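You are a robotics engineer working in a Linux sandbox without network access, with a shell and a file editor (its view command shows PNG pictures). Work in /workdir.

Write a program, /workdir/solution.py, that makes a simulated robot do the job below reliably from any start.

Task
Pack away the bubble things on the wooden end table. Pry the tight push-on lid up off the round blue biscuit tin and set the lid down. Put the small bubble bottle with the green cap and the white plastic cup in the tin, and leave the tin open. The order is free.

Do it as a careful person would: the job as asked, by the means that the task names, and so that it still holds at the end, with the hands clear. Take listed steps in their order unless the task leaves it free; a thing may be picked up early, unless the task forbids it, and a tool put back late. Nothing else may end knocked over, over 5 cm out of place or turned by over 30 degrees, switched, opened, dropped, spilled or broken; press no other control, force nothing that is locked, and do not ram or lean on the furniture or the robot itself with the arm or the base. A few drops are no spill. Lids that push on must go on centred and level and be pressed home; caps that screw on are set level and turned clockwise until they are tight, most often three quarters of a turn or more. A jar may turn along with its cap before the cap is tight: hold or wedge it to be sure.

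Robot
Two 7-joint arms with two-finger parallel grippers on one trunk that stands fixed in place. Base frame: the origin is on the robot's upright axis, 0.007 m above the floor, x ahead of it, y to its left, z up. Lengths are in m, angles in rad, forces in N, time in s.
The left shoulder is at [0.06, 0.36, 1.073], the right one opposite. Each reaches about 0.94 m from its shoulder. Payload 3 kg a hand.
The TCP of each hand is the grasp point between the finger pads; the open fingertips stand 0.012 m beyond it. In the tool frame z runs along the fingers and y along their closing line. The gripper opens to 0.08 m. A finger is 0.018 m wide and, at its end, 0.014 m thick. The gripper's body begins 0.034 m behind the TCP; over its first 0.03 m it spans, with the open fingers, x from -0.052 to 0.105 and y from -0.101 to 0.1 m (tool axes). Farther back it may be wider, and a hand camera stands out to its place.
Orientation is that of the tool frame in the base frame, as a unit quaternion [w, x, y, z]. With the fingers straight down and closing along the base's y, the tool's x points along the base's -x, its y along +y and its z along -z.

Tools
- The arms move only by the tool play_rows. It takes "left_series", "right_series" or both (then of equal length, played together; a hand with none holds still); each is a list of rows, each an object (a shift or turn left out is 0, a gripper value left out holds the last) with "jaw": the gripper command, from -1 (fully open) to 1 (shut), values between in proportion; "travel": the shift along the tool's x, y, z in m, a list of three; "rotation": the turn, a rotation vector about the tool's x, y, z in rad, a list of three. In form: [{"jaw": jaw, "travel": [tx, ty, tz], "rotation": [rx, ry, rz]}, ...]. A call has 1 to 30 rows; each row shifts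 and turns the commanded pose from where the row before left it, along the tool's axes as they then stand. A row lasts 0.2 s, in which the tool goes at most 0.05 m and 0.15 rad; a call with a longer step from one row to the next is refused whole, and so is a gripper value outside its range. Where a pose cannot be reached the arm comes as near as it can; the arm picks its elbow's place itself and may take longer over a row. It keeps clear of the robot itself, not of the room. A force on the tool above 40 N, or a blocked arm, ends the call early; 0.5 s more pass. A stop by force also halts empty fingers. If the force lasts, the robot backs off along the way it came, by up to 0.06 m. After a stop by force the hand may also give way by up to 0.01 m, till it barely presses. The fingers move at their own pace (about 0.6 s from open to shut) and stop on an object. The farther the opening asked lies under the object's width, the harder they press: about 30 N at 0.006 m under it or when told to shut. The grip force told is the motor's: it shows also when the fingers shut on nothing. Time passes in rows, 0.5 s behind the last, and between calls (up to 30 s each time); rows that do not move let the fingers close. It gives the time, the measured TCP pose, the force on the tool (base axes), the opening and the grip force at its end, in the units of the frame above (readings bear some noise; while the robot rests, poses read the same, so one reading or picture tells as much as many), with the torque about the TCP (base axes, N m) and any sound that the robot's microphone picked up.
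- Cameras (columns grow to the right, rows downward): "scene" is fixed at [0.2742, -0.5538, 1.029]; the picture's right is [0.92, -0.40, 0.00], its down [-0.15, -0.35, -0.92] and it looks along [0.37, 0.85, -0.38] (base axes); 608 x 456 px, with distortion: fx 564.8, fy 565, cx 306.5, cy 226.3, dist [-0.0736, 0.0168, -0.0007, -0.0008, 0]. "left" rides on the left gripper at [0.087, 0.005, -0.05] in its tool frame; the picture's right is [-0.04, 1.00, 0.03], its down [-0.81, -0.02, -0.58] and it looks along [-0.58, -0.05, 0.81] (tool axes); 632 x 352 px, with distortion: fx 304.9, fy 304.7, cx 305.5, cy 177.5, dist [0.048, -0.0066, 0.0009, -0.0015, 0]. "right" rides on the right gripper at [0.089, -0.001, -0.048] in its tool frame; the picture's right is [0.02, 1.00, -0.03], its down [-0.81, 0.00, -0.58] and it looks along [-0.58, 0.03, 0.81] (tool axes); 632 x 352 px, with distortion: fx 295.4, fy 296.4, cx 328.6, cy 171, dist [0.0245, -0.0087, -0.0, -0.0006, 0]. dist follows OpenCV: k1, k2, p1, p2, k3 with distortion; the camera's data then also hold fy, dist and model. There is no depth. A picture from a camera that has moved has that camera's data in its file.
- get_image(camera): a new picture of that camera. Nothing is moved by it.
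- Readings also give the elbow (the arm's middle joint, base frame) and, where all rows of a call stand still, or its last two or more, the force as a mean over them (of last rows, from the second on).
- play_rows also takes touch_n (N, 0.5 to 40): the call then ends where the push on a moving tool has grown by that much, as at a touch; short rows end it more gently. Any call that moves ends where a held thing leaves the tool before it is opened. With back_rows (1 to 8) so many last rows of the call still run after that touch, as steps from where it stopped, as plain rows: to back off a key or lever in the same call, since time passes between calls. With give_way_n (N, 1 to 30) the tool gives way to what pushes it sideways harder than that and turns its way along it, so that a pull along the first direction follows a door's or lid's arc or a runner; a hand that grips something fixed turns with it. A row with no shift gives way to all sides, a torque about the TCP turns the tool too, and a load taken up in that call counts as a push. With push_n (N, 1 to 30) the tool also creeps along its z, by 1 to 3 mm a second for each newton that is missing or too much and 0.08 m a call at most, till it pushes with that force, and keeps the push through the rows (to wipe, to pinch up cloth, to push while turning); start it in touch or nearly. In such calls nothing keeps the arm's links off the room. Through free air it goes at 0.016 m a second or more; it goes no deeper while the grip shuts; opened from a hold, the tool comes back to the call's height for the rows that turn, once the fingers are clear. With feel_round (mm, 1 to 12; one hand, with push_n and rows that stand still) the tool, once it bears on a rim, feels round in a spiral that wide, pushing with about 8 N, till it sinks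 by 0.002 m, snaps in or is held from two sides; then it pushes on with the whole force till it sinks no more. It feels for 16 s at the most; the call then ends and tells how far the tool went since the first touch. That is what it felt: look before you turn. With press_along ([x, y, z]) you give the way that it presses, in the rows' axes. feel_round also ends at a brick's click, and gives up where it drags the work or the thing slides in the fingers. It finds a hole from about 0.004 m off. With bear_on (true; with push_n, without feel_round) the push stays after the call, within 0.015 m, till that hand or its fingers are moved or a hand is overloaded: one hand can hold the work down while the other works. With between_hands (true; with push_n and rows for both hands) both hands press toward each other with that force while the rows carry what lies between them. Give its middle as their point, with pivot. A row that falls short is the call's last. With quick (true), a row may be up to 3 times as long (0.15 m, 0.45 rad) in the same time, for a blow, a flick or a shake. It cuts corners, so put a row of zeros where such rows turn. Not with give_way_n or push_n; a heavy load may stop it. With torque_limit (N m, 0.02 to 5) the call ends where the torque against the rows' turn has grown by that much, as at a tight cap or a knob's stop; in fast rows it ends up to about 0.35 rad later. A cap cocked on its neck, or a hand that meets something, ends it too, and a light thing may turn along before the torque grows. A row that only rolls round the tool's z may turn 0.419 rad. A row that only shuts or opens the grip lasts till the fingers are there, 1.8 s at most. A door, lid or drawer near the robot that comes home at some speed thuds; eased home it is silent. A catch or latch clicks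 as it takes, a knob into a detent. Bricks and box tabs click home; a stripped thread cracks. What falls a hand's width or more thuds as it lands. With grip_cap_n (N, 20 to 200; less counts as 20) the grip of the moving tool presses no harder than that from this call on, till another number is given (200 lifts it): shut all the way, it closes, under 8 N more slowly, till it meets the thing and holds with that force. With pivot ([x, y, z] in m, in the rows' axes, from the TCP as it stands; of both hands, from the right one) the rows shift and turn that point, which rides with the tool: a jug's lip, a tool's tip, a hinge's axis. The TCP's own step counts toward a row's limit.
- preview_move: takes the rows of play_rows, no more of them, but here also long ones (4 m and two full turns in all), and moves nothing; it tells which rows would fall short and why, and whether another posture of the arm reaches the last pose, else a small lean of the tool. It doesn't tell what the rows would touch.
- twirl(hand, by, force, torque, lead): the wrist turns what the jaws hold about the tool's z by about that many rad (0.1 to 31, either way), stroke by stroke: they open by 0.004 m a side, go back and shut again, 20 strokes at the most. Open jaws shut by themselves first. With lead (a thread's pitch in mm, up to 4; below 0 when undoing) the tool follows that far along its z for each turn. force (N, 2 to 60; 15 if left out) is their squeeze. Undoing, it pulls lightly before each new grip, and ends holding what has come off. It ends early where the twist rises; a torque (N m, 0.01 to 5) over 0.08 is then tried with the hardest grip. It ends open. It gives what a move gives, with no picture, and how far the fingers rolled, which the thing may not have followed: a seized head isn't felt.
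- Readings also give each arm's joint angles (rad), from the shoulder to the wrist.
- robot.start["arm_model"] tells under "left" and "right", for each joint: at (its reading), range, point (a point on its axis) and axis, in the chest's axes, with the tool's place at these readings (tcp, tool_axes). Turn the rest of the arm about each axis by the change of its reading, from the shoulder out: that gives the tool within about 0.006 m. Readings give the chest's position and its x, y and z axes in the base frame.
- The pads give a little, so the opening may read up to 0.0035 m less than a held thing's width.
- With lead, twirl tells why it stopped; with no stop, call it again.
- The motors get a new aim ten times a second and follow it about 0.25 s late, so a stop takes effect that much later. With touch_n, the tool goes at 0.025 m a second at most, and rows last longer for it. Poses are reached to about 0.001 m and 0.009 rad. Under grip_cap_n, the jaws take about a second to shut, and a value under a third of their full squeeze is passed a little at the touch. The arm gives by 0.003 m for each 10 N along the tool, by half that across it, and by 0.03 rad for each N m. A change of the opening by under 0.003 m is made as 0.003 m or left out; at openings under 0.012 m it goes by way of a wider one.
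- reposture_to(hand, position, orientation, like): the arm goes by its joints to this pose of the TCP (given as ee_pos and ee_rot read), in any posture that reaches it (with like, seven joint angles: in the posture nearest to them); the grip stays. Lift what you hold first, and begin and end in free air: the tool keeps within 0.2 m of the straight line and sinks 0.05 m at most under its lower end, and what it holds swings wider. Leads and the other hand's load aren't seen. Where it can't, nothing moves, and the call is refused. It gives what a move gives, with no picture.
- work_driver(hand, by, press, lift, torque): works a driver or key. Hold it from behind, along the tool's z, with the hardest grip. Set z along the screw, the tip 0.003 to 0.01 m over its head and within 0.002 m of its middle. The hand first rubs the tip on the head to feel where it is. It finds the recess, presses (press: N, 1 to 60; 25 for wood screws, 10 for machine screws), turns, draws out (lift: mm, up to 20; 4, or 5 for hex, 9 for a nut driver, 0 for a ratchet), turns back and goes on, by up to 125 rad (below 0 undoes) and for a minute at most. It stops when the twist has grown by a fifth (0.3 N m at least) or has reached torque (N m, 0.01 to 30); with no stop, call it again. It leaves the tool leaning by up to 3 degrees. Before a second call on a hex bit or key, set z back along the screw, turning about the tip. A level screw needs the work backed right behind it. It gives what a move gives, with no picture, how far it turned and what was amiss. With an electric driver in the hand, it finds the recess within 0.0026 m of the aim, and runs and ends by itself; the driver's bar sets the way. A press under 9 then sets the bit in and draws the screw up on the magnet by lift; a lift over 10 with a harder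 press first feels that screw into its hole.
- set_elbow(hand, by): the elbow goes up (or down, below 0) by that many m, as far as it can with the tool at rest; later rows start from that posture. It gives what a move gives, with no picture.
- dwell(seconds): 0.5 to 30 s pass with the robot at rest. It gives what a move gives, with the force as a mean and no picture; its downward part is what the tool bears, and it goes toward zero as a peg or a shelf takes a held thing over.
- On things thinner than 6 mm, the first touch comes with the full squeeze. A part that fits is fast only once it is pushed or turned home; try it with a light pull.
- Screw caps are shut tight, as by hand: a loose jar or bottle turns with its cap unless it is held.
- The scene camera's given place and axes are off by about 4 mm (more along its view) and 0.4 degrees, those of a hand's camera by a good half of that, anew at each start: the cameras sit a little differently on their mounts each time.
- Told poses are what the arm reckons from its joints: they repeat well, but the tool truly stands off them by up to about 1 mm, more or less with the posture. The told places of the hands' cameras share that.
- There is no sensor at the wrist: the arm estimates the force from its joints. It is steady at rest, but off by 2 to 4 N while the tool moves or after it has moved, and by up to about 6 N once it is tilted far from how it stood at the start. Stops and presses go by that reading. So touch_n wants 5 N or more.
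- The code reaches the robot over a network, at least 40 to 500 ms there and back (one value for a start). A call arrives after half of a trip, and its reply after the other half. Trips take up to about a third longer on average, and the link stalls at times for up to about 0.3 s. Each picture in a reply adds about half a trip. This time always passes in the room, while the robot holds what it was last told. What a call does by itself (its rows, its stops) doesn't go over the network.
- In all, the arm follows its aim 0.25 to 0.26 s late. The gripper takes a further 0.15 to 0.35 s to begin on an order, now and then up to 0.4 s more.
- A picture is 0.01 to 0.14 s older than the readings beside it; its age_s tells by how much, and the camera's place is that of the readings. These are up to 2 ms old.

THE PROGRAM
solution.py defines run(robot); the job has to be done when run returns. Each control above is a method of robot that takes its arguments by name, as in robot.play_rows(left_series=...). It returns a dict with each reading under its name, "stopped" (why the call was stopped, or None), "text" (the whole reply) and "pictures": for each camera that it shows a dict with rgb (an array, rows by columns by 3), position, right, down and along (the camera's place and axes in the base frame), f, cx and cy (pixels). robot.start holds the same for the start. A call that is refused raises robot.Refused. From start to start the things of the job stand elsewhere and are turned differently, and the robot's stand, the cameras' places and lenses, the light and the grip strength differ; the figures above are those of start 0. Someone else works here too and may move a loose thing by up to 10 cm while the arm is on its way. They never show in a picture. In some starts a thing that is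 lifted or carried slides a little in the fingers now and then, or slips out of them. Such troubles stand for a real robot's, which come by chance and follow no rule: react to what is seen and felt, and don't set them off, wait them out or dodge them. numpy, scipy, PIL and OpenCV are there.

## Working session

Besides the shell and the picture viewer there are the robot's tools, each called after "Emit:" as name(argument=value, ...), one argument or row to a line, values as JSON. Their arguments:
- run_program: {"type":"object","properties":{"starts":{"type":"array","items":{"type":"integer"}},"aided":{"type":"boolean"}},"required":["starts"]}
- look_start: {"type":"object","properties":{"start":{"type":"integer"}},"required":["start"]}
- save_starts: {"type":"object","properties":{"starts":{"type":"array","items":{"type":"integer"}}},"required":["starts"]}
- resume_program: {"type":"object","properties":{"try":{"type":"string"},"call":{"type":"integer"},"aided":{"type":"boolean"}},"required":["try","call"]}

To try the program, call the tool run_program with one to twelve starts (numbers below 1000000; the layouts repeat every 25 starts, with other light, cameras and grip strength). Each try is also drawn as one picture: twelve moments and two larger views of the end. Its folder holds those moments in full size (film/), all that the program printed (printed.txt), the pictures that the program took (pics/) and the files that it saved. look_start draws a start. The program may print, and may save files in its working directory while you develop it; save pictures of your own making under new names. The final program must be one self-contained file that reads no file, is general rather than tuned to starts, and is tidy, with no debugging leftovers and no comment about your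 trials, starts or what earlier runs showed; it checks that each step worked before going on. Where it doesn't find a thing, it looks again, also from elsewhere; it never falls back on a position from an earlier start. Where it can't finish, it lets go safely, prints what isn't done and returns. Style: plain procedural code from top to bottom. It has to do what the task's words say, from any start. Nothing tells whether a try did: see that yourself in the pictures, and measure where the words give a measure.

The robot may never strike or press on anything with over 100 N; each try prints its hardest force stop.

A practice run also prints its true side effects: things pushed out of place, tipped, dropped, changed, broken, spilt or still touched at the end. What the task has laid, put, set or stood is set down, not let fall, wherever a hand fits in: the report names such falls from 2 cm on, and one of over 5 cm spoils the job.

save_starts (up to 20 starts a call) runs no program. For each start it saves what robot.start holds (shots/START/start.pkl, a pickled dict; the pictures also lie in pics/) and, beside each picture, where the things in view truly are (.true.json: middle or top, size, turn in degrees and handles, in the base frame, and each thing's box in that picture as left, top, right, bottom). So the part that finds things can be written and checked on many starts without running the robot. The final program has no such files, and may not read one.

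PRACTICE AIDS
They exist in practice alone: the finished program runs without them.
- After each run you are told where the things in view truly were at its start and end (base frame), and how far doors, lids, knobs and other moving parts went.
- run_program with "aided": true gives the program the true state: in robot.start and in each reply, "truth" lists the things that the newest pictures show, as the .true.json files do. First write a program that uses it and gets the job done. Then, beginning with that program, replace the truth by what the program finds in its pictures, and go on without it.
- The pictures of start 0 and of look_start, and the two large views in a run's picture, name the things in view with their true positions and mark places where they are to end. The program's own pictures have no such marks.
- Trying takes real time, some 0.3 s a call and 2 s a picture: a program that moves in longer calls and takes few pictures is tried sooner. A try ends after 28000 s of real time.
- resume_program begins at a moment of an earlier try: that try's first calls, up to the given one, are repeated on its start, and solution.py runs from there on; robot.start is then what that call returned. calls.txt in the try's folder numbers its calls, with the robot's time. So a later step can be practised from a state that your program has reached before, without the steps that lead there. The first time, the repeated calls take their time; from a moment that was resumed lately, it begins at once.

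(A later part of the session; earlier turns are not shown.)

View /workdir/dev/z.png

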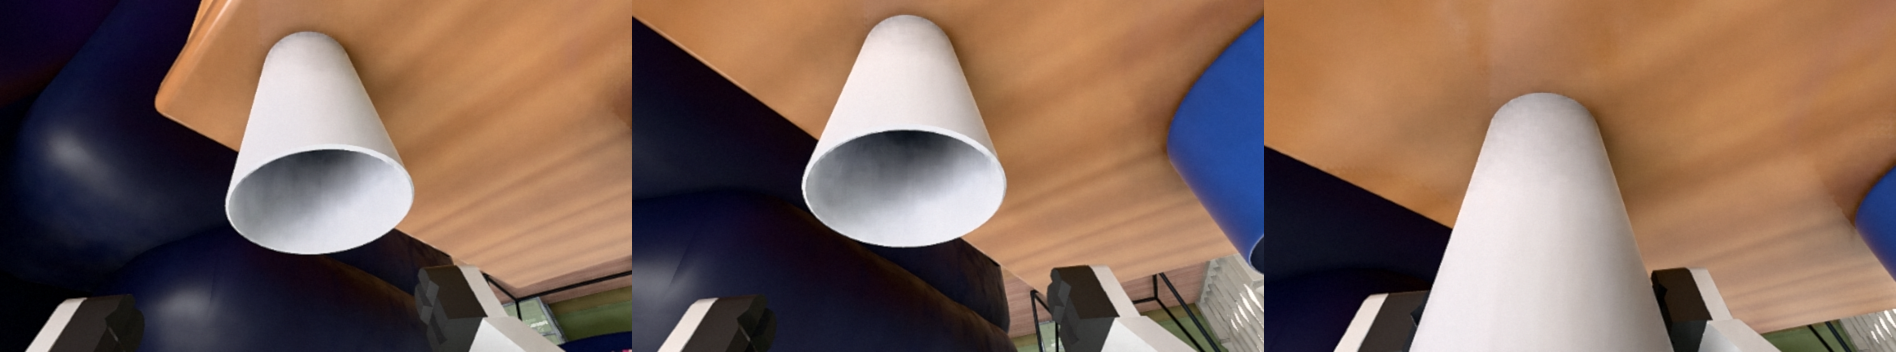

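```bash
cd /workdir && ls -la . dev runs | head -100 && cat dev/see.py
```

```text
.:
total 40
drwxr-xr-x  7 agent agent  4096 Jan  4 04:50 .
drwxr-xr-x 22 root  root   4096 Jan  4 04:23 ..
drwxr-xr-x  2 agent agent  4096 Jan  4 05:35 dev
drwxr-xr-x  2 agent agent  4096 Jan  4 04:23 pics
drwxr-xr-x 28 agent agent  4096 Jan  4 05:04 runs
drwxr-xr-x 27 agent agent  4096 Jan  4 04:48 shots
-rw-r--r--  1 agent agent 10895 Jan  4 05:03 solution.py
drwxr-xr-x  3 agent agent  4096 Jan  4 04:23 start0

dev:
total 25548
drwxr-xr-x 2 agent agent    4096 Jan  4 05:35 .
drwxr-xr-x 7 agent agent    4096 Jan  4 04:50 ..
-rw-r--r-- 1 agent agent    8785 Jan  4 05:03 aided1.py
-rw-r--r-- 1 agent agent    1792 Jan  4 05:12 col.py
-rw-r--r-- 1 agent agent     822 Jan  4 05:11 data.py
-rw-r--r-- 1 agent agent    2110 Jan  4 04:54 lib.py
-rw-r--r-- 1 agent agent 2564567 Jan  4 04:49 m_left_0.png
-rw-r--r-- 1 agent agent 2091822 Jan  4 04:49 m_left_18.png
-rw-r--r-- 1 agent agent 2505599 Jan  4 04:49 m_left_9.png
-rw-r--r-- 1 agent agent 2771884 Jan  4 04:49 m_right_0.png
-rw-r--r-- 1 agent agent 2158181 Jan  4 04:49 m_right_18.png
-rw-r--r-- 1 agent agent 2692011 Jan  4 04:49 m_right_9.png
-rw-r--r-- 1 agent agent 3776204 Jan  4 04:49 m_scene_0.png
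-rw-r--r-- 1 agent agent 2986281 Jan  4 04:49 m_scene_18.png
-rw-r--r-- 1 agent agent 3742162 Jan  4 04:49 m_scene_9.png
-rw-r--r-- 1 agent agent     882 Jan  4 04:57 mont.py
-rw-r--r-- 1 agent agent    1097 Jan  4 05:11 prof.py
-rw-r--r-- 1 agent agent   10079 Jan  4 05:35 see.py
-rw-r--r-- 1 agent agent    1087 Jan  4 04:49 sum.py
-rw-r--r-- 1 agent agent     545 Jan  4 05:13 t1.py
-rw-r--r-- 1 agent agent    1315 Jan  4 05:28 t2.py
-rw-r--r-- 1 agent agent    2548 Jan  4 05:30 t3.py
-rw-r--r-- 1 agent agent    1572 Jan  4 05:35 t4.py
-rw-r--r-- 1 agent agent  778827 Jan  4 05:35 z.png

runs:
total 112
drwxr-xr-x 28 agent agent 4096 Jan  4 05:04 .
drwxr-xr-x  7 agent agent 4096 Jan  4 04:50 ..
drwxr-xr-x  3 agent agent 4096 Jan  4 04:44 002_start1
drwxr-xr-x  4 agent agent 4096 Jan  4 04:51 004_start0
drwxr-xr-x  4 agent agent 4096 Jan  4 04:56 005_start1
drwxr-xr-x  4 agent agent 4096 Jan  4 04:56 005_start2
drwxr-xr-x  4 agent agent 4096 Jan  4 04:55 005_start3
drwxr-xr-x  4 agent agent 4096 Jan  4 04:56 005_start31
drwxr-xr-x  4 agent agent 4096 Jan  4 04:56 005_start4
drwxr-xr-x  4 agent agent 4096 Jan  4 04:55 005_start5
drwxr-xr-x  4 agent agent 4096 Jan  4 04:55 005_start57
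drwxr-xr-x  4 agent agent 4096 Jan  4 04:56 005_start9
drwxr-xr-x  4 agent agent 4096 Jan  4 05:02 006_start0
drwxr-xr-x  4 agent agent 4096 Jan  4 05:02 006_start2
drwxr-xr-x  4 agent agent 4096 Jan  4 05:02 006_start3
drwxr-xr-x  4 agent agent 4096 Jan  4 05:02 006_start4
drwxr-xr-x  4 agent agent 4096 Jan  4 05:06 007_start10
drwxr-xr-x  4 agent agent 4096 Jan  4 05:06 007_start11
drwxr-xr-x  4 agent agent 4096 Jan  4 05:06 007_start12
drwxr-xr-x  4 agent agent 4096 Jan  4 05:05 007_start13
drwxr-xr-x  4 agent agent 4096 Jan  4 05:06 007_start14
drwxr-xr-x  4 agent agent 4096 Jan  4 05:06 007_start15
drwxr-xr-x  4 agent agent 4096 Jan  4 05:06 007_start16
drwxr-xr-x  4 agent agent 4096 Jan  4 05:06 007_start17
drwxr-xr-x  4 agent agent 4096 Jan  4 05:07 007_start2
drwxr-xr-x  4 agent agent 4096 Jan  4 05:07 007_start6
drwxr-xr-x  4 agent agent 4096 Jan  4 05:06 007_start7
drwxr-xr-x  4 agent agent 4096 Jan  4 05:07 007_start8
"""Take the lid off the biscuit tin, set it on the table, and stand the cup and the bubble bottle in the tin.

Things are found by fitting their known round outlines to the cameras' pictures. A thing's pose is its
"foot" (the middle of its underside) and its "axis" (from the foot towards its top).
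"""
import cv2
import numpy as np
from scipy.spatial.transform import Rotation

UP = np.array([0.0, 0.0, 1.0])

# Sizes of the things, in m.
TABLE_HALF = np.array([0.24, 0.27])
TIN_RADIUS, TIN_HEIGHT, TIN_FLOOR = 0.098, 0.085, 0.004
LID_RADIUS, LID_SEAT, LID_FACE = 0.101, 0.071, 0.018

# A shape is a stack of bands: (low, radius there, high, radius there, colour, upper end).
# The upper end is "open" (a rim), "shut" (a face of the band's colour) or "covered" by the next band.
SHAPES = {
    "cup": [(0.0, 0.0235, 0.090, 0.0335, "white", "open")],
    "bottle": [(0.0, 0.028, 0.100, 0.028, "pale", "covered"), (0.116, 0.0212, 0.140, 0.0212, "green", "shut")],
    "tin": [(0.0, TIN_RADIUS, TIN_HEIGHT, TIN_RADIUS, "blue", "open")],
    "lid": [(0.0, LID_RADIUS, 0.015, LID_RADIUS, "blue", "shut"), (0.029, 0.0105, 0.032, 0.0105, None, "open")],
    "shut tin": [(0.0, TIN_RADIUS, LID_SEAT, TIN_RADIUS, "blue", "covered"),
                 (LID_SEAT, LID_RADIUS, 0.086, LID_RADIUS, "blue", "shut"),
                 (0.100, 0.0105, 0.103, 0.0105, None, "open")],
}


# ---------------------------------------------------------------- seeing

def unit(v):
    return v / np.maximum(np.linalg.norm(v, axis=-1, keepdims=True), 1e-9)


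def level(angle):
    """Level unit vectors at these angles about the vertical."""
    return np.stack([np.cos(angle), np.sin(angle), np.zeros_like(angle)], axis=-1)


def ramp(x, zero, one):
    return np.clip((x - zero) / (one - zero), 0, 1)


def make_view(picture):
    """Undistort a picture and work out its edge directions and how well each pixel fits each colour."""
    lens = np.array([[picture["f"], 0, picture["cx"]], [0, picture.get("fy", picture["f"]), picture["cy"]], [0, 0, 1]])
    rgb = np.ascontiguousarray(picture["rgb"], dtype=np.float32)
    maps = cv2.initUndistortRectifyMap(lens, np.array(picture.get("dist", np.zeros(5)), float), None, lens,
                                       rgb.shape[1::-1], cv2.CV_32FC1)
    rgb = cv2.remap(rgb, *maps, cv2.INTER_LINEAR, borderMode=cv2.BORDER_REPLICATE)
    red, green, blue = cv2.split(np.log(cv2.GaussianBlur(rgb, (0, 0), 0.9) + 12))
    light, warm, tint = (red + green + blue) / 3, red - blue, green - (red + blue) / 2
    edges = 0
    for channel in (light, warm, tint):
        gx, gy = cv2.Sobel(channel, -1, 1, 0, scale=0.125), cv2.Sobel(channel, -1, 0, 1, scale=0.125)
        edges = edges + cv2.merge([gx * gx - gy * gy, 2 * gx * gy, gx * gx + gy * gy])
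    plain = ramp(abs(warm), 0.36, 0.14)
    colours = {"blue": ramp(-warm, 0.25, 0.55) * ramp(light, 3.5, 3.9) * ramp(abs(tint), 0.5, 0.3),
               "green": ramp(np.minimum(green - red, green - blue), 0.25, 0.55),
               "white": plain * ramp(abs(tint), 0.16, 0.08) * ramp(light, 3.9, 4.5),
               "pale": plain * ramp(tint, 0.02, 0.1) * ramp(light, 3.7, 4.1)}
    turn = np.array([picture["right"], picture["down"], picture["along"]], float)
    return {"eye": np.array(picture["position"], float), "matrix": lens @ turn, "f": picture["f"],
            "edges": edges, "colours": colours, "fields": {}}


def project(view, points):
    q = (points - view["eye"]) @ view["matrix"].T
    pixels = q[..., :2] / np.maximum(q[..., 2:], 1e-3)
    return np.where(q[..., 2:] > 0.01, np.clip(pixels, -1e4, 1e4), -1e4).astype(np.float32)


def sample(image, pixels):
    return cv2.remap(image, pixels, None, cv2.INTER_LINEAR, borderMode=cv2.BORDER_CONSTANT)


def edge_match(view, points, tangents, grain):
    """From -1 to 1 for each point: does an edge run along the tangent within about `grain` metres of it?"""
    distance = np.linalg.norm(points[:, 0].mean(axis=0) - view["eye"])
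    blur = 2 ** (round(2 * np.log2(np.clip(0.5 * grain * view["f"] / distance, 0.5, 8))) / 2)
    if blur not in view["fields"]:
        tensor = cv2.GaussianBlur(view["edges"], (0, 0), blur)
        view["fields"][blur] = tensor[..., :2] / (tensor[..., 2:] + 0.0012 / (1 + blur))
    pixels = project(view, points)
    way = unit(project(view, points + 0.002 * tangents) - pixels)
    field = sample(view["fields"][blur], pixels)
    return field[..., 0] * (way[..., 1] ** 2 - way[..., 0] ** 2) - field[..., 1] * 2 * way[..., 0] * way[..., 1]


def shape_score(name, view, feet, axes, grain):
    """How well the view shows the named shape at each pose: 0 for not at all, near 1 for plainly."""
    sight = view["eye"] - feet
    above = np.sum(sight * axes, axis=1, keepdims=True)
    aside = np.linalg.norm(sight - above * axes, axis=1, keepdims=True)
    front = unit(sight - above * axes)
    frames = np.stack([front, np.cross(axes, front), axes], axis=1)

    def turned(angle, radius, height):
        angle, radius, height = np.broadcast_arrays(angle, radius, height)
        return np.stack([radius * np.cos(angle), radius * np.sin(angle), height], axis=-1) @ frames

    def colour_share(colour, angle, radius, height):
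        return sample(view["colours"][colour], project(view, feet[:, None] + turned(angle, radius, height))).mean(axis=1)

    ring = np.linspace(-np.pi, np.pi, 24, endpoint=False)[None] + np.pi / 24
    part = np.tile(np.linspace(0.08, 0.92, 6), 2)[None]
    side = np.repeat([-1.0, 1.0], 6)[None]
    points, tangents, weights, colours = [], [], [], []
    for low, r_low, high, r_high, colour, end in SHAPES[name]:
        slope = (r_high - r_low) / (high - low)
        spread = np.arccos(np.clip((r_low + slope * (above - low)) / np.maximum(aside, 1e-6), -1, 1))
        heights, radii = low + part * (high - low), r_low + part * (r_high - r_low)
        near = abs(ring) < spread
        for height, radius, shown in ((low, r_low, near | ((above < low) & (low == 0))),
                                      (high, r_high, near | (above > high) & (end != "covered"))):
            points.append(turned(ring, radius, height))
            tangents.append(turned(ring + np.pi / 2, 1.0, 0.0))
            weights.append(shown * np.sqrt(radius) / 4)
        points.append(turned(side * spread, radii, heights))
        tangents.append(turned(side * spread, slope, 1.0))
        weights.append((spread > 0.05) * np.ones_like(part) * (high - low))
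        if colour:
            inside = colour_share(colour, side * spread * (0.8 - 0.6 * part[:, ::-1]), radii, heights)
            if end == "shut":
                inside = (inside + 2 * colour_share(colour, ring[:, ::2], 0.8 * r_high, high)) / 3
            colours.append(inside - 0.7 * colour_share(colour, side * spread, radii + 0.004 + grain, heights))
    weights = np.hstack(weights)
    match = edge_match(view, feet[:, None] + np.hstack(points), np.hstack(tangents), grain)
    return 0.65 * (match * weights).sum(axis=1) / (weights.sum(axis=1) + 1e-9) + 0.35 * np.mean(colours, axis=0)


def table_score(view, middles, axes, grain):
    """The same for the table top's four edges; `axes` run along its shorter side."""
    along, across = axes[:, None], np.cross(UP, axes)[:, None]
    steps = np.linspace(-0.92, 0.92, 14)[None, :, None]
    points, tangents = [], []
    for sign in (-1, 1):
        points += [sign * TABLE_HALF[0] * along + steps * TABLE_HALF[1] * across,
                   sign * TABLE_HALF[1] * across + steps * TABLE_HALF[0] * along]
        tangents += [across + 0 * steps, along + 0 * steps]
    return edge_match(view, middles[:, None] + np.hstack(points), np.hstack(tangents), grain).mean(axis=1)


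def scores(name, views, feet, axes, grain):
    """Scores of poses, one row for each view."""
    axes = np.broadcast_to(axes, feet.shape)
    chunks = [slice(i, i + 3000) for i in range(0, len(feet), 3000)]
    return np.array([np.concatenate([table_score(view, feet[c], axes[c], grain) if name == "table" else
                                     shape_score(name, view, feet[c], axes[c], grain) for c in chunks])
                     for view in views])


def polish(name, views, foot, axis, shift, turn):
    """Improve a pose by sampling ever more closely round it. `shift` and `turn` give each coordinate's freedom."""
    random = np.random.default_rng(0)
    pose, spread = np.r_[foot, axis], np.r_[np.ones(3) * shift, np.ones(3) * turn]
    for grain in (0.006, 0.006, 0.004, 0.003, 0.002, 0.0015, 0.001, 0.001):
        tries = pose + spread * random.standard_normal((40 * np.count_nonzero(spread), 6))
        tries[0] = pose
        tries[:, 3:] = unit(tries[:, 3:])
        best = tries[np.argsort(-scores(name, views, tries[:, :3], tries[:, 3:], grain).sum(axis=0))[:len(tries) // 8]]
        pose, spread = best.mean(axis=0), np.where(spread > 0, 0.35 * spread + 0.75 * best.std(axis=0), 0)
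    foot, axis = pose[:3], unit(pose[3:])
    each = scores(name, views, foot[None], axis, 0.003)[:, 0]
    return {"foot": foot, "axis": axis, "score": each.max(), "total": each.sum()}


def find(name, views, feet, axes, grain, shift, turn=0.0):
    """The best pose of a thing, polished from the few best of the given candidates that lie well apart."""
    axes = np.broadcast_to(axes, feet.shape)
    total = scores(name, views, feet, axes, grain).sum(axis=0)
    found = []
    for _ in range(3):
        i = np.argmax(total)
        found.append(polish(name, views, feet[i], axes[i], shift, turn))
        total[np.linalg.norm(feet - feet[i], axis=1) + 0.05 * np.linalg.norm(axes - axes[i], axis=1) < 0.02] = -np.inf
    return max(found, key=lambda thing: thing["total"])


def grid(middle, half, step):
    """Points on a regular grid within `half` (x, y, z) of the middle."""
    lines = [np.arange(-round(h / step), round(h / step) + 1) * step for h in half]
    return middle + np.stack(np.meshgrid(*lines), axis=-1).reshape(-1, 3)


def combined(feet, axes):
    """Every foot with every axis."""
    return np.repeat(feet, len(axes), axis=0), np.tile(axes, (len(feet), 1))
```

```bash
cd /workdir && cat dev/lib.py dev/aided1.py dev/data.py dev/mont.py
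```

```text
import numpy as np, cv2, pickle
from scipy.spatial.transform import Rotation as Rot
DOWN = np.array([[-1.,0,0],[0,1,0],[0,0,-1]])
S = {}
def down(yaw): return Rot.from_euler('z', yaw).as_matrix() @ DOWN
def pose(hand):
    r = S['last']; q = r[hand+'_ee_rot']
    return np.array(r[hand+'_ee_pos'], float), Rot.from_quat([q[1],q[2],q[3],q[0]]).as_matrix()
def rows_to(p0, R0, p1, R1, step=0.04, turn=0.12, n=None):
    rv = Rot.from_matrix(R0.T @ R1).as_rotvec()
    if n is None: n = max(1, int(np.ceil(max(np.linalg.norm(p1-p0)/step, np.linalg.norm(rv)/turn))))
    rows=[]
    for i in range(n):
        Ri = R0 @ Rot.from_rotvec(rv*i/n).as_matrix()
        rows.append({'travel': (Ri.T @ (p1-p0)/n).tolist(), 'rotation': (rv/n).tolist()})
    return rows
def show(tag=''):
    r=S['last']
    s=f"[{tag}] t={r['clock']} stop={r['stopped']}"
    for h in ('left','right'):
        s+=f"\n    {h} p={r[h+'_ee_pos']} q={r[h+'_ee_rot']} F={r[h+'_contact_force']} T={r[h+'_wrist_torque']} w={r[h+'_width']} g={r[h+'_grip_force']}"
    print(s)
    for t in r.get('truth',[]) or []:
        if t['name'] in S.get('watch',('biscuit tin','lid')): print('       ',t['name'],t['centre'],t['yaw'],t['tilt'],t['foot_top_z'])
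def play(robot, hand, rows, **kw):
    for i in range(0,len(rows),30):
        S['last']=robot.play_rows(**{hand+'_series': rows[i:i+30]}, **kw)
        if S['last']['stopped']: break
    return S['last']
def move(robot, hand, p, R=None, jaw=None, step=0.04, **kw):
    p0,R0=pose(hand)
    rows=rows_to(p0,R0,np.array(p,float),R0 if R is None else R, step)
    if jaw is not None: rows[0]['jaw']=jaw
    return play(robot,hand,rows,**kw)
def jaw_for(w): return float(np.clip(1-2*w/0.08,-1,1))
def truth(name, rep=None):
    for t in (rep or S['last'])['truth']:
        if t['name']==name: return t
SHOTS=[]
def shot(robot, cam, tag):
    r=robot.get_image(camera=cam)
    SHOTS.append(dict(tag=tag,cam=cam,pic=r['pictures'][cam],truth=r.get('truth'),state={k:v for k,v in S['last'].items() if k not in('pictures','truth','text')}))
    pickle.dump(SHOTS,open('shots.pkl','wb'))
    return r
SHOULDER={'left':np.array([0.06,0.36,1.073]),'right':np.array([0.06,-0.36,1.073])}
def axes(yaw,tilt): return Rot.from_euler('ZY',[yaw,-tilt]).as_matrix()@DOWN
def heading(hand,p): d=np.asarray(p)[:2]-SHOULDER[hand][:2]; return np.arctan2(d[1],d[0])
def stretch(hand,p,R):
    v=p-0.207*R[:,2]-SHOULDER[hand]; a=v@R[:,2]; b=np.linalg.norm(v-a*R[:,2])
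    return np.hypot(a,b-0.088)
def box(x,y,z,d=0.01):
    g=[np.linspace(a,b,max(2,int(np.ceil((b-a)/d))+1)) for a,b in (x,y,z)]
    return np.stack(np.meshgrid(*g),-1).reshape(-1,3)
BODY=np.vstack([box((-.035,.035),(-.101,.101),(-.064,-.034),.015),box((.035,.106),(-.022,.022),(-.064,-.03),.015)])
def fingers(w): 
    f=np.vstack([box((-.01,.01),(w/2,w/2+.014),(-.005,.012)),box((-.011,.011),(w/2,w/2+.026),(-.034,-.015))]); return np.vstack([f,f*[1,-1,1]])
def gap(P,obst):
    g=np.inf
    for (x,y,r0,r1,top) in obst:
        r=np.hypot(P[:,0]-x,P[:,1]-y); dr=np.maximum(r-r1,r0-r); dz=P[:,2]-top
        g=min(g,np.min(np.where((dr>0)&(dz>0),np.hypot(dr,dz),np.maximum(dr,dz))))
    return g
def W(): return S['W']
def upd(r):
    for t in r.get('truth') or []: S['W'][t['name']]=t
def xy(n): return np.array(S['W'][n]['centre'][:2])
def obstacles(skip):
    o=[]
    for n,r0,r1 in (('biscuit tin',0.094,0.099),('plastic cup',-1,0.034),('bubble bottle',-1,0.028),('lid',-1,0.101)):
        if n not in skip: o.append((*xy(n),r0,r1,W()[n]['foot_top_z'][1]+(0.004 if 'bottle' in n else 0)))
    return o
def ang(hand):
    p,R=pose(hand); yaw=np.arctan2(-R[0,1],R[1,1]); return yaw,np.arctan2(R[:2,2]@[np.cos(yaw),np.sin(yaw)],-R[2,2])
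def go(robot,hand,p,yaw=None,tilt=None,**kw):
    R=None if yaw is None else axes(yaw,tilt)
    r=move(robot,hand,p,R,**kw); upd(r)
    e=np.linalg.norm(pose(hand)[0]-p)
    snd=[l for l in r['text'].split('\n') if 'heard' in l]
    if r['stopped'] or e>0.003 or snd: print('   go',np.round(p,3),'err',round(e,4),r['stopped'],snd)
    return r
def park(robot,hand):
    p,R=pose(hand); d=S['home'][hand]
    if p[2]<0.8: go(robot,hand,np.r_[p[:2],0.8])
    go(robot,hand,np.r_[SHOULDER[hand][:2]+0.36*d,1.0],np.arctan2(d[1],d[0]),0,jaw=-1)
def rel(hand,n):
    p,R=pose(hand); t=W()[n]; d=R.T@(np.array(t['centre'])-p); o=S.get('rel')
    if o and o[0]==n and (np.linalg.norm(d-o[1])>0.003 or abs(t['tilt']-o[2])>3): S.setdefault('ev',[]).append(f"t={S['last']['clock']} {n} slid {np.round(d-o[1],4)} tilt {o[2]}->{t['tilt']} w {S['last'][hand+'_width']} foot {t['foot_top_z'][0]-S['z']:.3f} {(S['last']['stopped'] or '')[:60]}")
    S['rel']=(n,d,t['tilt'])
    if S['last'][hand+'_width']<0.008: raise Lost(hand)
    return f"{n} rel {np.round(np.array(t['centre'])-p,4)} tilt {t['tilt']} foot {t['foot_top_z'][0]-S['z']:.3f} w {S['last'][hand+'_width']} g {S['last'][hand+'_grip_force']} F {S['last'][hand+'_contact_force']}"
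def plan(name,hz):
    z=S['z']; tin=xy('biscuit tin'); p=np.r_[xy(name),z+hz]; obst=obstacles([name]); best=None
    rad=0.034 if 'cup' in name else 0.028
    for hand in SHOULDER:
        for tilt in np.radians([0,8,16,24,32]):
            G=[];Pl=[]
            for dy in np.radians(np.arange(-100,101,10)):
                yaw=heading(hand,p)+dy; R=axes(yaw,tilt)
                if stretch(hand,p,R)<0.70:
                    G.append((min(gap(np.vstack([BODY,fingers(.08)])@R.T+p,obst),0.025)-0.003*abs(dy),yaw))
                for a in np.radians(np.arange(0,360,20)):
                    q=np.r_[tin+0.045*np.array([np.cos(a),np.sin(a)]),z+hz+0.002]
                    yaw=heading(hand,q)+dy; R=axes(yaw,tilt)
                    if stretch(hand,q,R)<0.70:
                        g=min(gap(np.vstack([BODY,fingers(2*rad+.01)])@R.T+q,obst),gap(np.r_[q[:2],z][None],obst)-rad)
                        Pl.append((min(g,0.02)-0.003*abs(dy),yaw,q))
            if G and Pl:
                g=max(G,key=lambda t:t[0]); q=max(Pl,key=lambda t:t[0]); sc=min(g[0],q[0])+0.2*(g[0]+q[0])-0.015*tilt
                if best is None or sc>best[0]: best=(sc,hand,tilt,p,g[1],q[2],q[1],g[0],q[0])
    return best
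class Lost(Exception): pass
def run(robot):
    try: run1(robot)
    except Lost as e:
        hand=str(e); print('LOST'); upd(robot.dwell(seconds=2)); upd(shot(robot,'scene','lost')); upd(shot(robot,hand,'lost'))
        for t in W().values(): print(t['name'],t['centre'],t['tilt'],round(t['foot_top_z'][0]-S['z'],3))
        tin=xy('biscuit tin'); cur=hand; p,R=pose(hand); go(robot,cur,np.r_[p[:2],0.8])
        go(robot,cur,np.r_[tin-0.17*np.array([np.cos(heading(cur,tin)),np.sin(heading(cur,tin))]),0.97],heading(cur,tin),0,jaw=-1); shot(robot,cur,'lost2'); shot(robot,'scene','lost2')
    print(' '*1500);print('SUMMARY',*S.get('ev',[]),sep='\n')
def run1(robot):
    S['last']=robot.start; S['W']={}; upd(robot.start); S['home']={}
    for h in SHOULDER:
        d=pose(h)[0][:2]-SHOULDER[h][:2]; S['home'][h]=d/np.linalg.norm(d)
    tin=xy('biscuit tin'); z=S['z']=W()['biscuit tin']['foot_top_z'][0]
    ty=np.radians(W()['biscuit tin']['yaw']+7); TR=np.array([[np.cos(ty),-np.sin(ty)],[np.sin(ty),np.cos(ty)]]); tc=tin+TR@[0.05,0]
    hand='left' if tin[1]>0 else 'right'; other='right' if hand=='left' else 'left'
    park(robot,other); shot(robot,other,'park')
    yaw=heading(hand,tin); d=np.array([np.cos(yaw),np.sin(yaw)])
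    go(robot,hand,np.r_[tin-0.17*d,0.97],yaw,0); upd(shot(robot,hand,'over')); upd(shot(robot,'scene','over'))
    k=np.array(W()['lid']['handles'][0])
    go(robot,hand,k+[0,0,0.11],yaw,0,jaw=jaw_for(0.05)); upd(shot(robot,hand,'lid_above'))
    k=np.array(W()['lid']['handles'][0])
    go(robot,hand,k+[0,0,0.012]); move(robot,hand,k+[0,0,-0.01],step=0.004,touch_n=6)
    p,R=pose(hand); go(robot,hand,p+[0,0,0.001])
    upd(play(robot,hand,[{'jaw':1}])); print(rel(hand,'lid'))
    best=None; obst=obstacles(['lid'])
    for u in np.arange(-0.2,0.2,0.005):
        for v in np.arange(-0.22,0.22,0.005):
            q=np.r_[tc+TR@[u,v],z+0.031]
            if stretch(hand,q,DOWN)>0.69: continue
            sc=min(min(np.hypot(q[0]-x,q[1]-y)-r1-0.101-(0.015 if r0>0 else 0.03) for x,y,r0,r1,t in obst),min(0.24-abs(u),0.27-abs(v))-0.085)
            if best is None or sc>best[0]: best=(sc,q)
    q=best[1]; print('lid spot',best)
    go(robot,hand,p+[0,0,0.04],step=0.01); print(rel(hand,'lid'))
    top=z+0.031+0.11
    b=xy('bubble bottle')
    if min(np.linalg.norm(p[:2]+(q[:2]-p[:2])*t-b) for t in np.linspace(0,1,20))<0.145: top=z+0.031+0.16; go(robot,hand,np.r_[p[:2],top],step=0.02)
    go(robot,hand,np.r_[q[:2],top],heading(hand,q),0,step=0.025); print(rel(hand,'lid')); shot(robot,other,'lid_carry')
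    go(robot,hand,q+[0,0,0.02],step=0.025); print(rel(hand,'lid'))
    upd(move(robot,hand,q-[0,0,0.01],step=0.004,touch_n=6)); print(rel(hand,'lid'),S['last']['stopped'])
    play(robot,hand,[{'jaw':jaw_for(0.05)}]); go(robot,hand,np.r_[q[:2],z+0.24])
    cur=hand
    todo=[('plastic cup',0.072),('bubble bottle',0.127)]
    if plan(*todo[0])[7]<0.012: todo.reverse()
    for name,hz in todo:
        go(robot,cur,np.r_[tin-0.17*np.array([np.cos(heading(cur,tin)),np.sin(heading(cur,tin))]),0.95],heading(cur,tin),0,jaw=-1); upd(shot(robot,cur,'over2')); upd(shot(robot,'scene','over2'))
        for tr in range(3):
            pl=plan(name,hz); print(name,pl); sc,h,tilt,p,yaw,q,yaw2,_,_=pl
            if h!=cur: park(robot,cur); cur=h
            go(robot,h,np.r_[p[:2],z+0.22],yaw,tilt,jaw=-1); upd(shot(robot,h,'high'))
            if np.linalg.norm(xy(name)-p[:2])>0.003: S.setdefault('ev',[]).append(f'MOVED high {name} {xy(name)-p[:2]}'); continue
            go(robot,h,p+[0,0,0.06]); upd(shot(robot,h,'above'))
            if np.linalg.norm(xy(name)-p[:2])>0.003: S.setdefault('ev',[]).append(f'MOVED above {name} {xy(name)-p[:2]}'); go(robot,h,np.r_[p[:2],z+0.22]); continue
            break
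        go(robot,h,p,step=0.02)
        if 'cup' in name:
            upd(play(robot,h,[{'jaw':1}],grip_cap_n=20)); print(rel(h,name))
        else: upd(play(robot,h,[{'jaw':1}],grip_cap_n=200)); print(rel(h,name))
        shot(robot,h,'held')
        lift=0.11 if not('cup' in name and todo[0][0]!=name) else 0.16
        for f in (0.3,0.65,1):
            go(robot,h,p+[0,0,lift*f],step=0.02); print(rel(h,name))
        go(robot,h,q+[0,0,lift],yaw2,tilt,step=0.025); print(rel(h,name)); shot(robot,h,'carry')
        go(robot,h,q+[0,0,0.02],step=0.02); print(rel(h,name))
        upd(move(robot,h,q-[0,0,0.01],step=0.004,touch_n=6)); print(rel(h,name),S['last']['stopped'])
        play(robot,h,[{'jaw':jaw_for(0.078 if 'cup' in name else 0.06)}]); go(robot,h,np.r_[q[:2],z+0.22],step=0.025); shot(robot,h,'placed')
    go(robot,cur,np.r_[tin-0.12*np.array([np.cos(heading(cur,tin)),np.sin(heading(cur,tin))]),0.92],heading(cur,tin),0,jaw=-1); shot(robot,cur,'end'); shot(robot,'scene','end')
import pickle,glob,json,numpy as np,cv2
def load(pattern):
    out={}
    for f in sorted(glob.glob(f'/workdir/runs/{pattern}/shots.pkl')):
        sh=pickle.load(open(f,'rb'))
        for s in sh: s['T']={t['name']:t for t in (s.get('truth') or [])}
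        out[f.split('/')[-2]]=sh
    return out
def start(i):
    s=pickle.load(open(f'/workdir/shots/{i}/start.pkl','rb')); T={}
    for c in s['pictures']:
        for t in json.load(open(f'/workdir/shots/{i}/pics/000_{c}.true.json'))['things']: T[t['name']]=t
    return s,T
def proj(pic,P):
    A=np.array([pic['right'],pic['down'],pic['along']]); q=(np.asarray(P,float)-pic['position'])@A.T
    K=np.array([[pic['f'],0,pic['cx']],[0,pic['fy'],pic['cy']],[0,0,1]])
    return cv2.projectPoints(q.reshape(-1,3),np.zeros(3),np.zeros(3),K,np.array(pic['dist']))[0][:,0]
import sys,pickle,numpy as np,cv2
def mont(ims,out,cols=3,size=(632,352)):
    L=[]
    for im in ims:
        s=min(size[0]/im.shape[1],size[1]/im.shape[0]); r=cv2.resize(im,None,fx=s,fy=s,interpolation=cv2.INTER_AREA if s<1 else cv2.INTER_CUBIC)
        c=np.zeros((size[1],size[0],3),np.uint8); c[:r.shape[0],:r.shape[1]]=r[:size[1],:size[0]]; L.append(c)
    while len(L)%cols: L.append(np.zeros_like(L[0]))
    cv2.imwrite(out,np.vstack([np.hstack(L[i:i+cols]) for i in range(0,len(L),cols)])[...,::-1])
if __name__=='__main__':
    ims=[]
    for d in sys.argv[2:]:
        for s in pickle.load(open(d+'/shots.pkl','rb')):
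            if sys.argv[1]=='all' or s['tag'] in sys.argv[1].split(','):
                im=s['pic']['rgb'].copy(); cv2.putText(im,d.split('_')[-1]+' '+s['tag']+' '+s['cam'],(5,20),0,0.6,(255,255,0),2); ims.append(im)
    mont(ims,'/workdir/dev/z.png')
```

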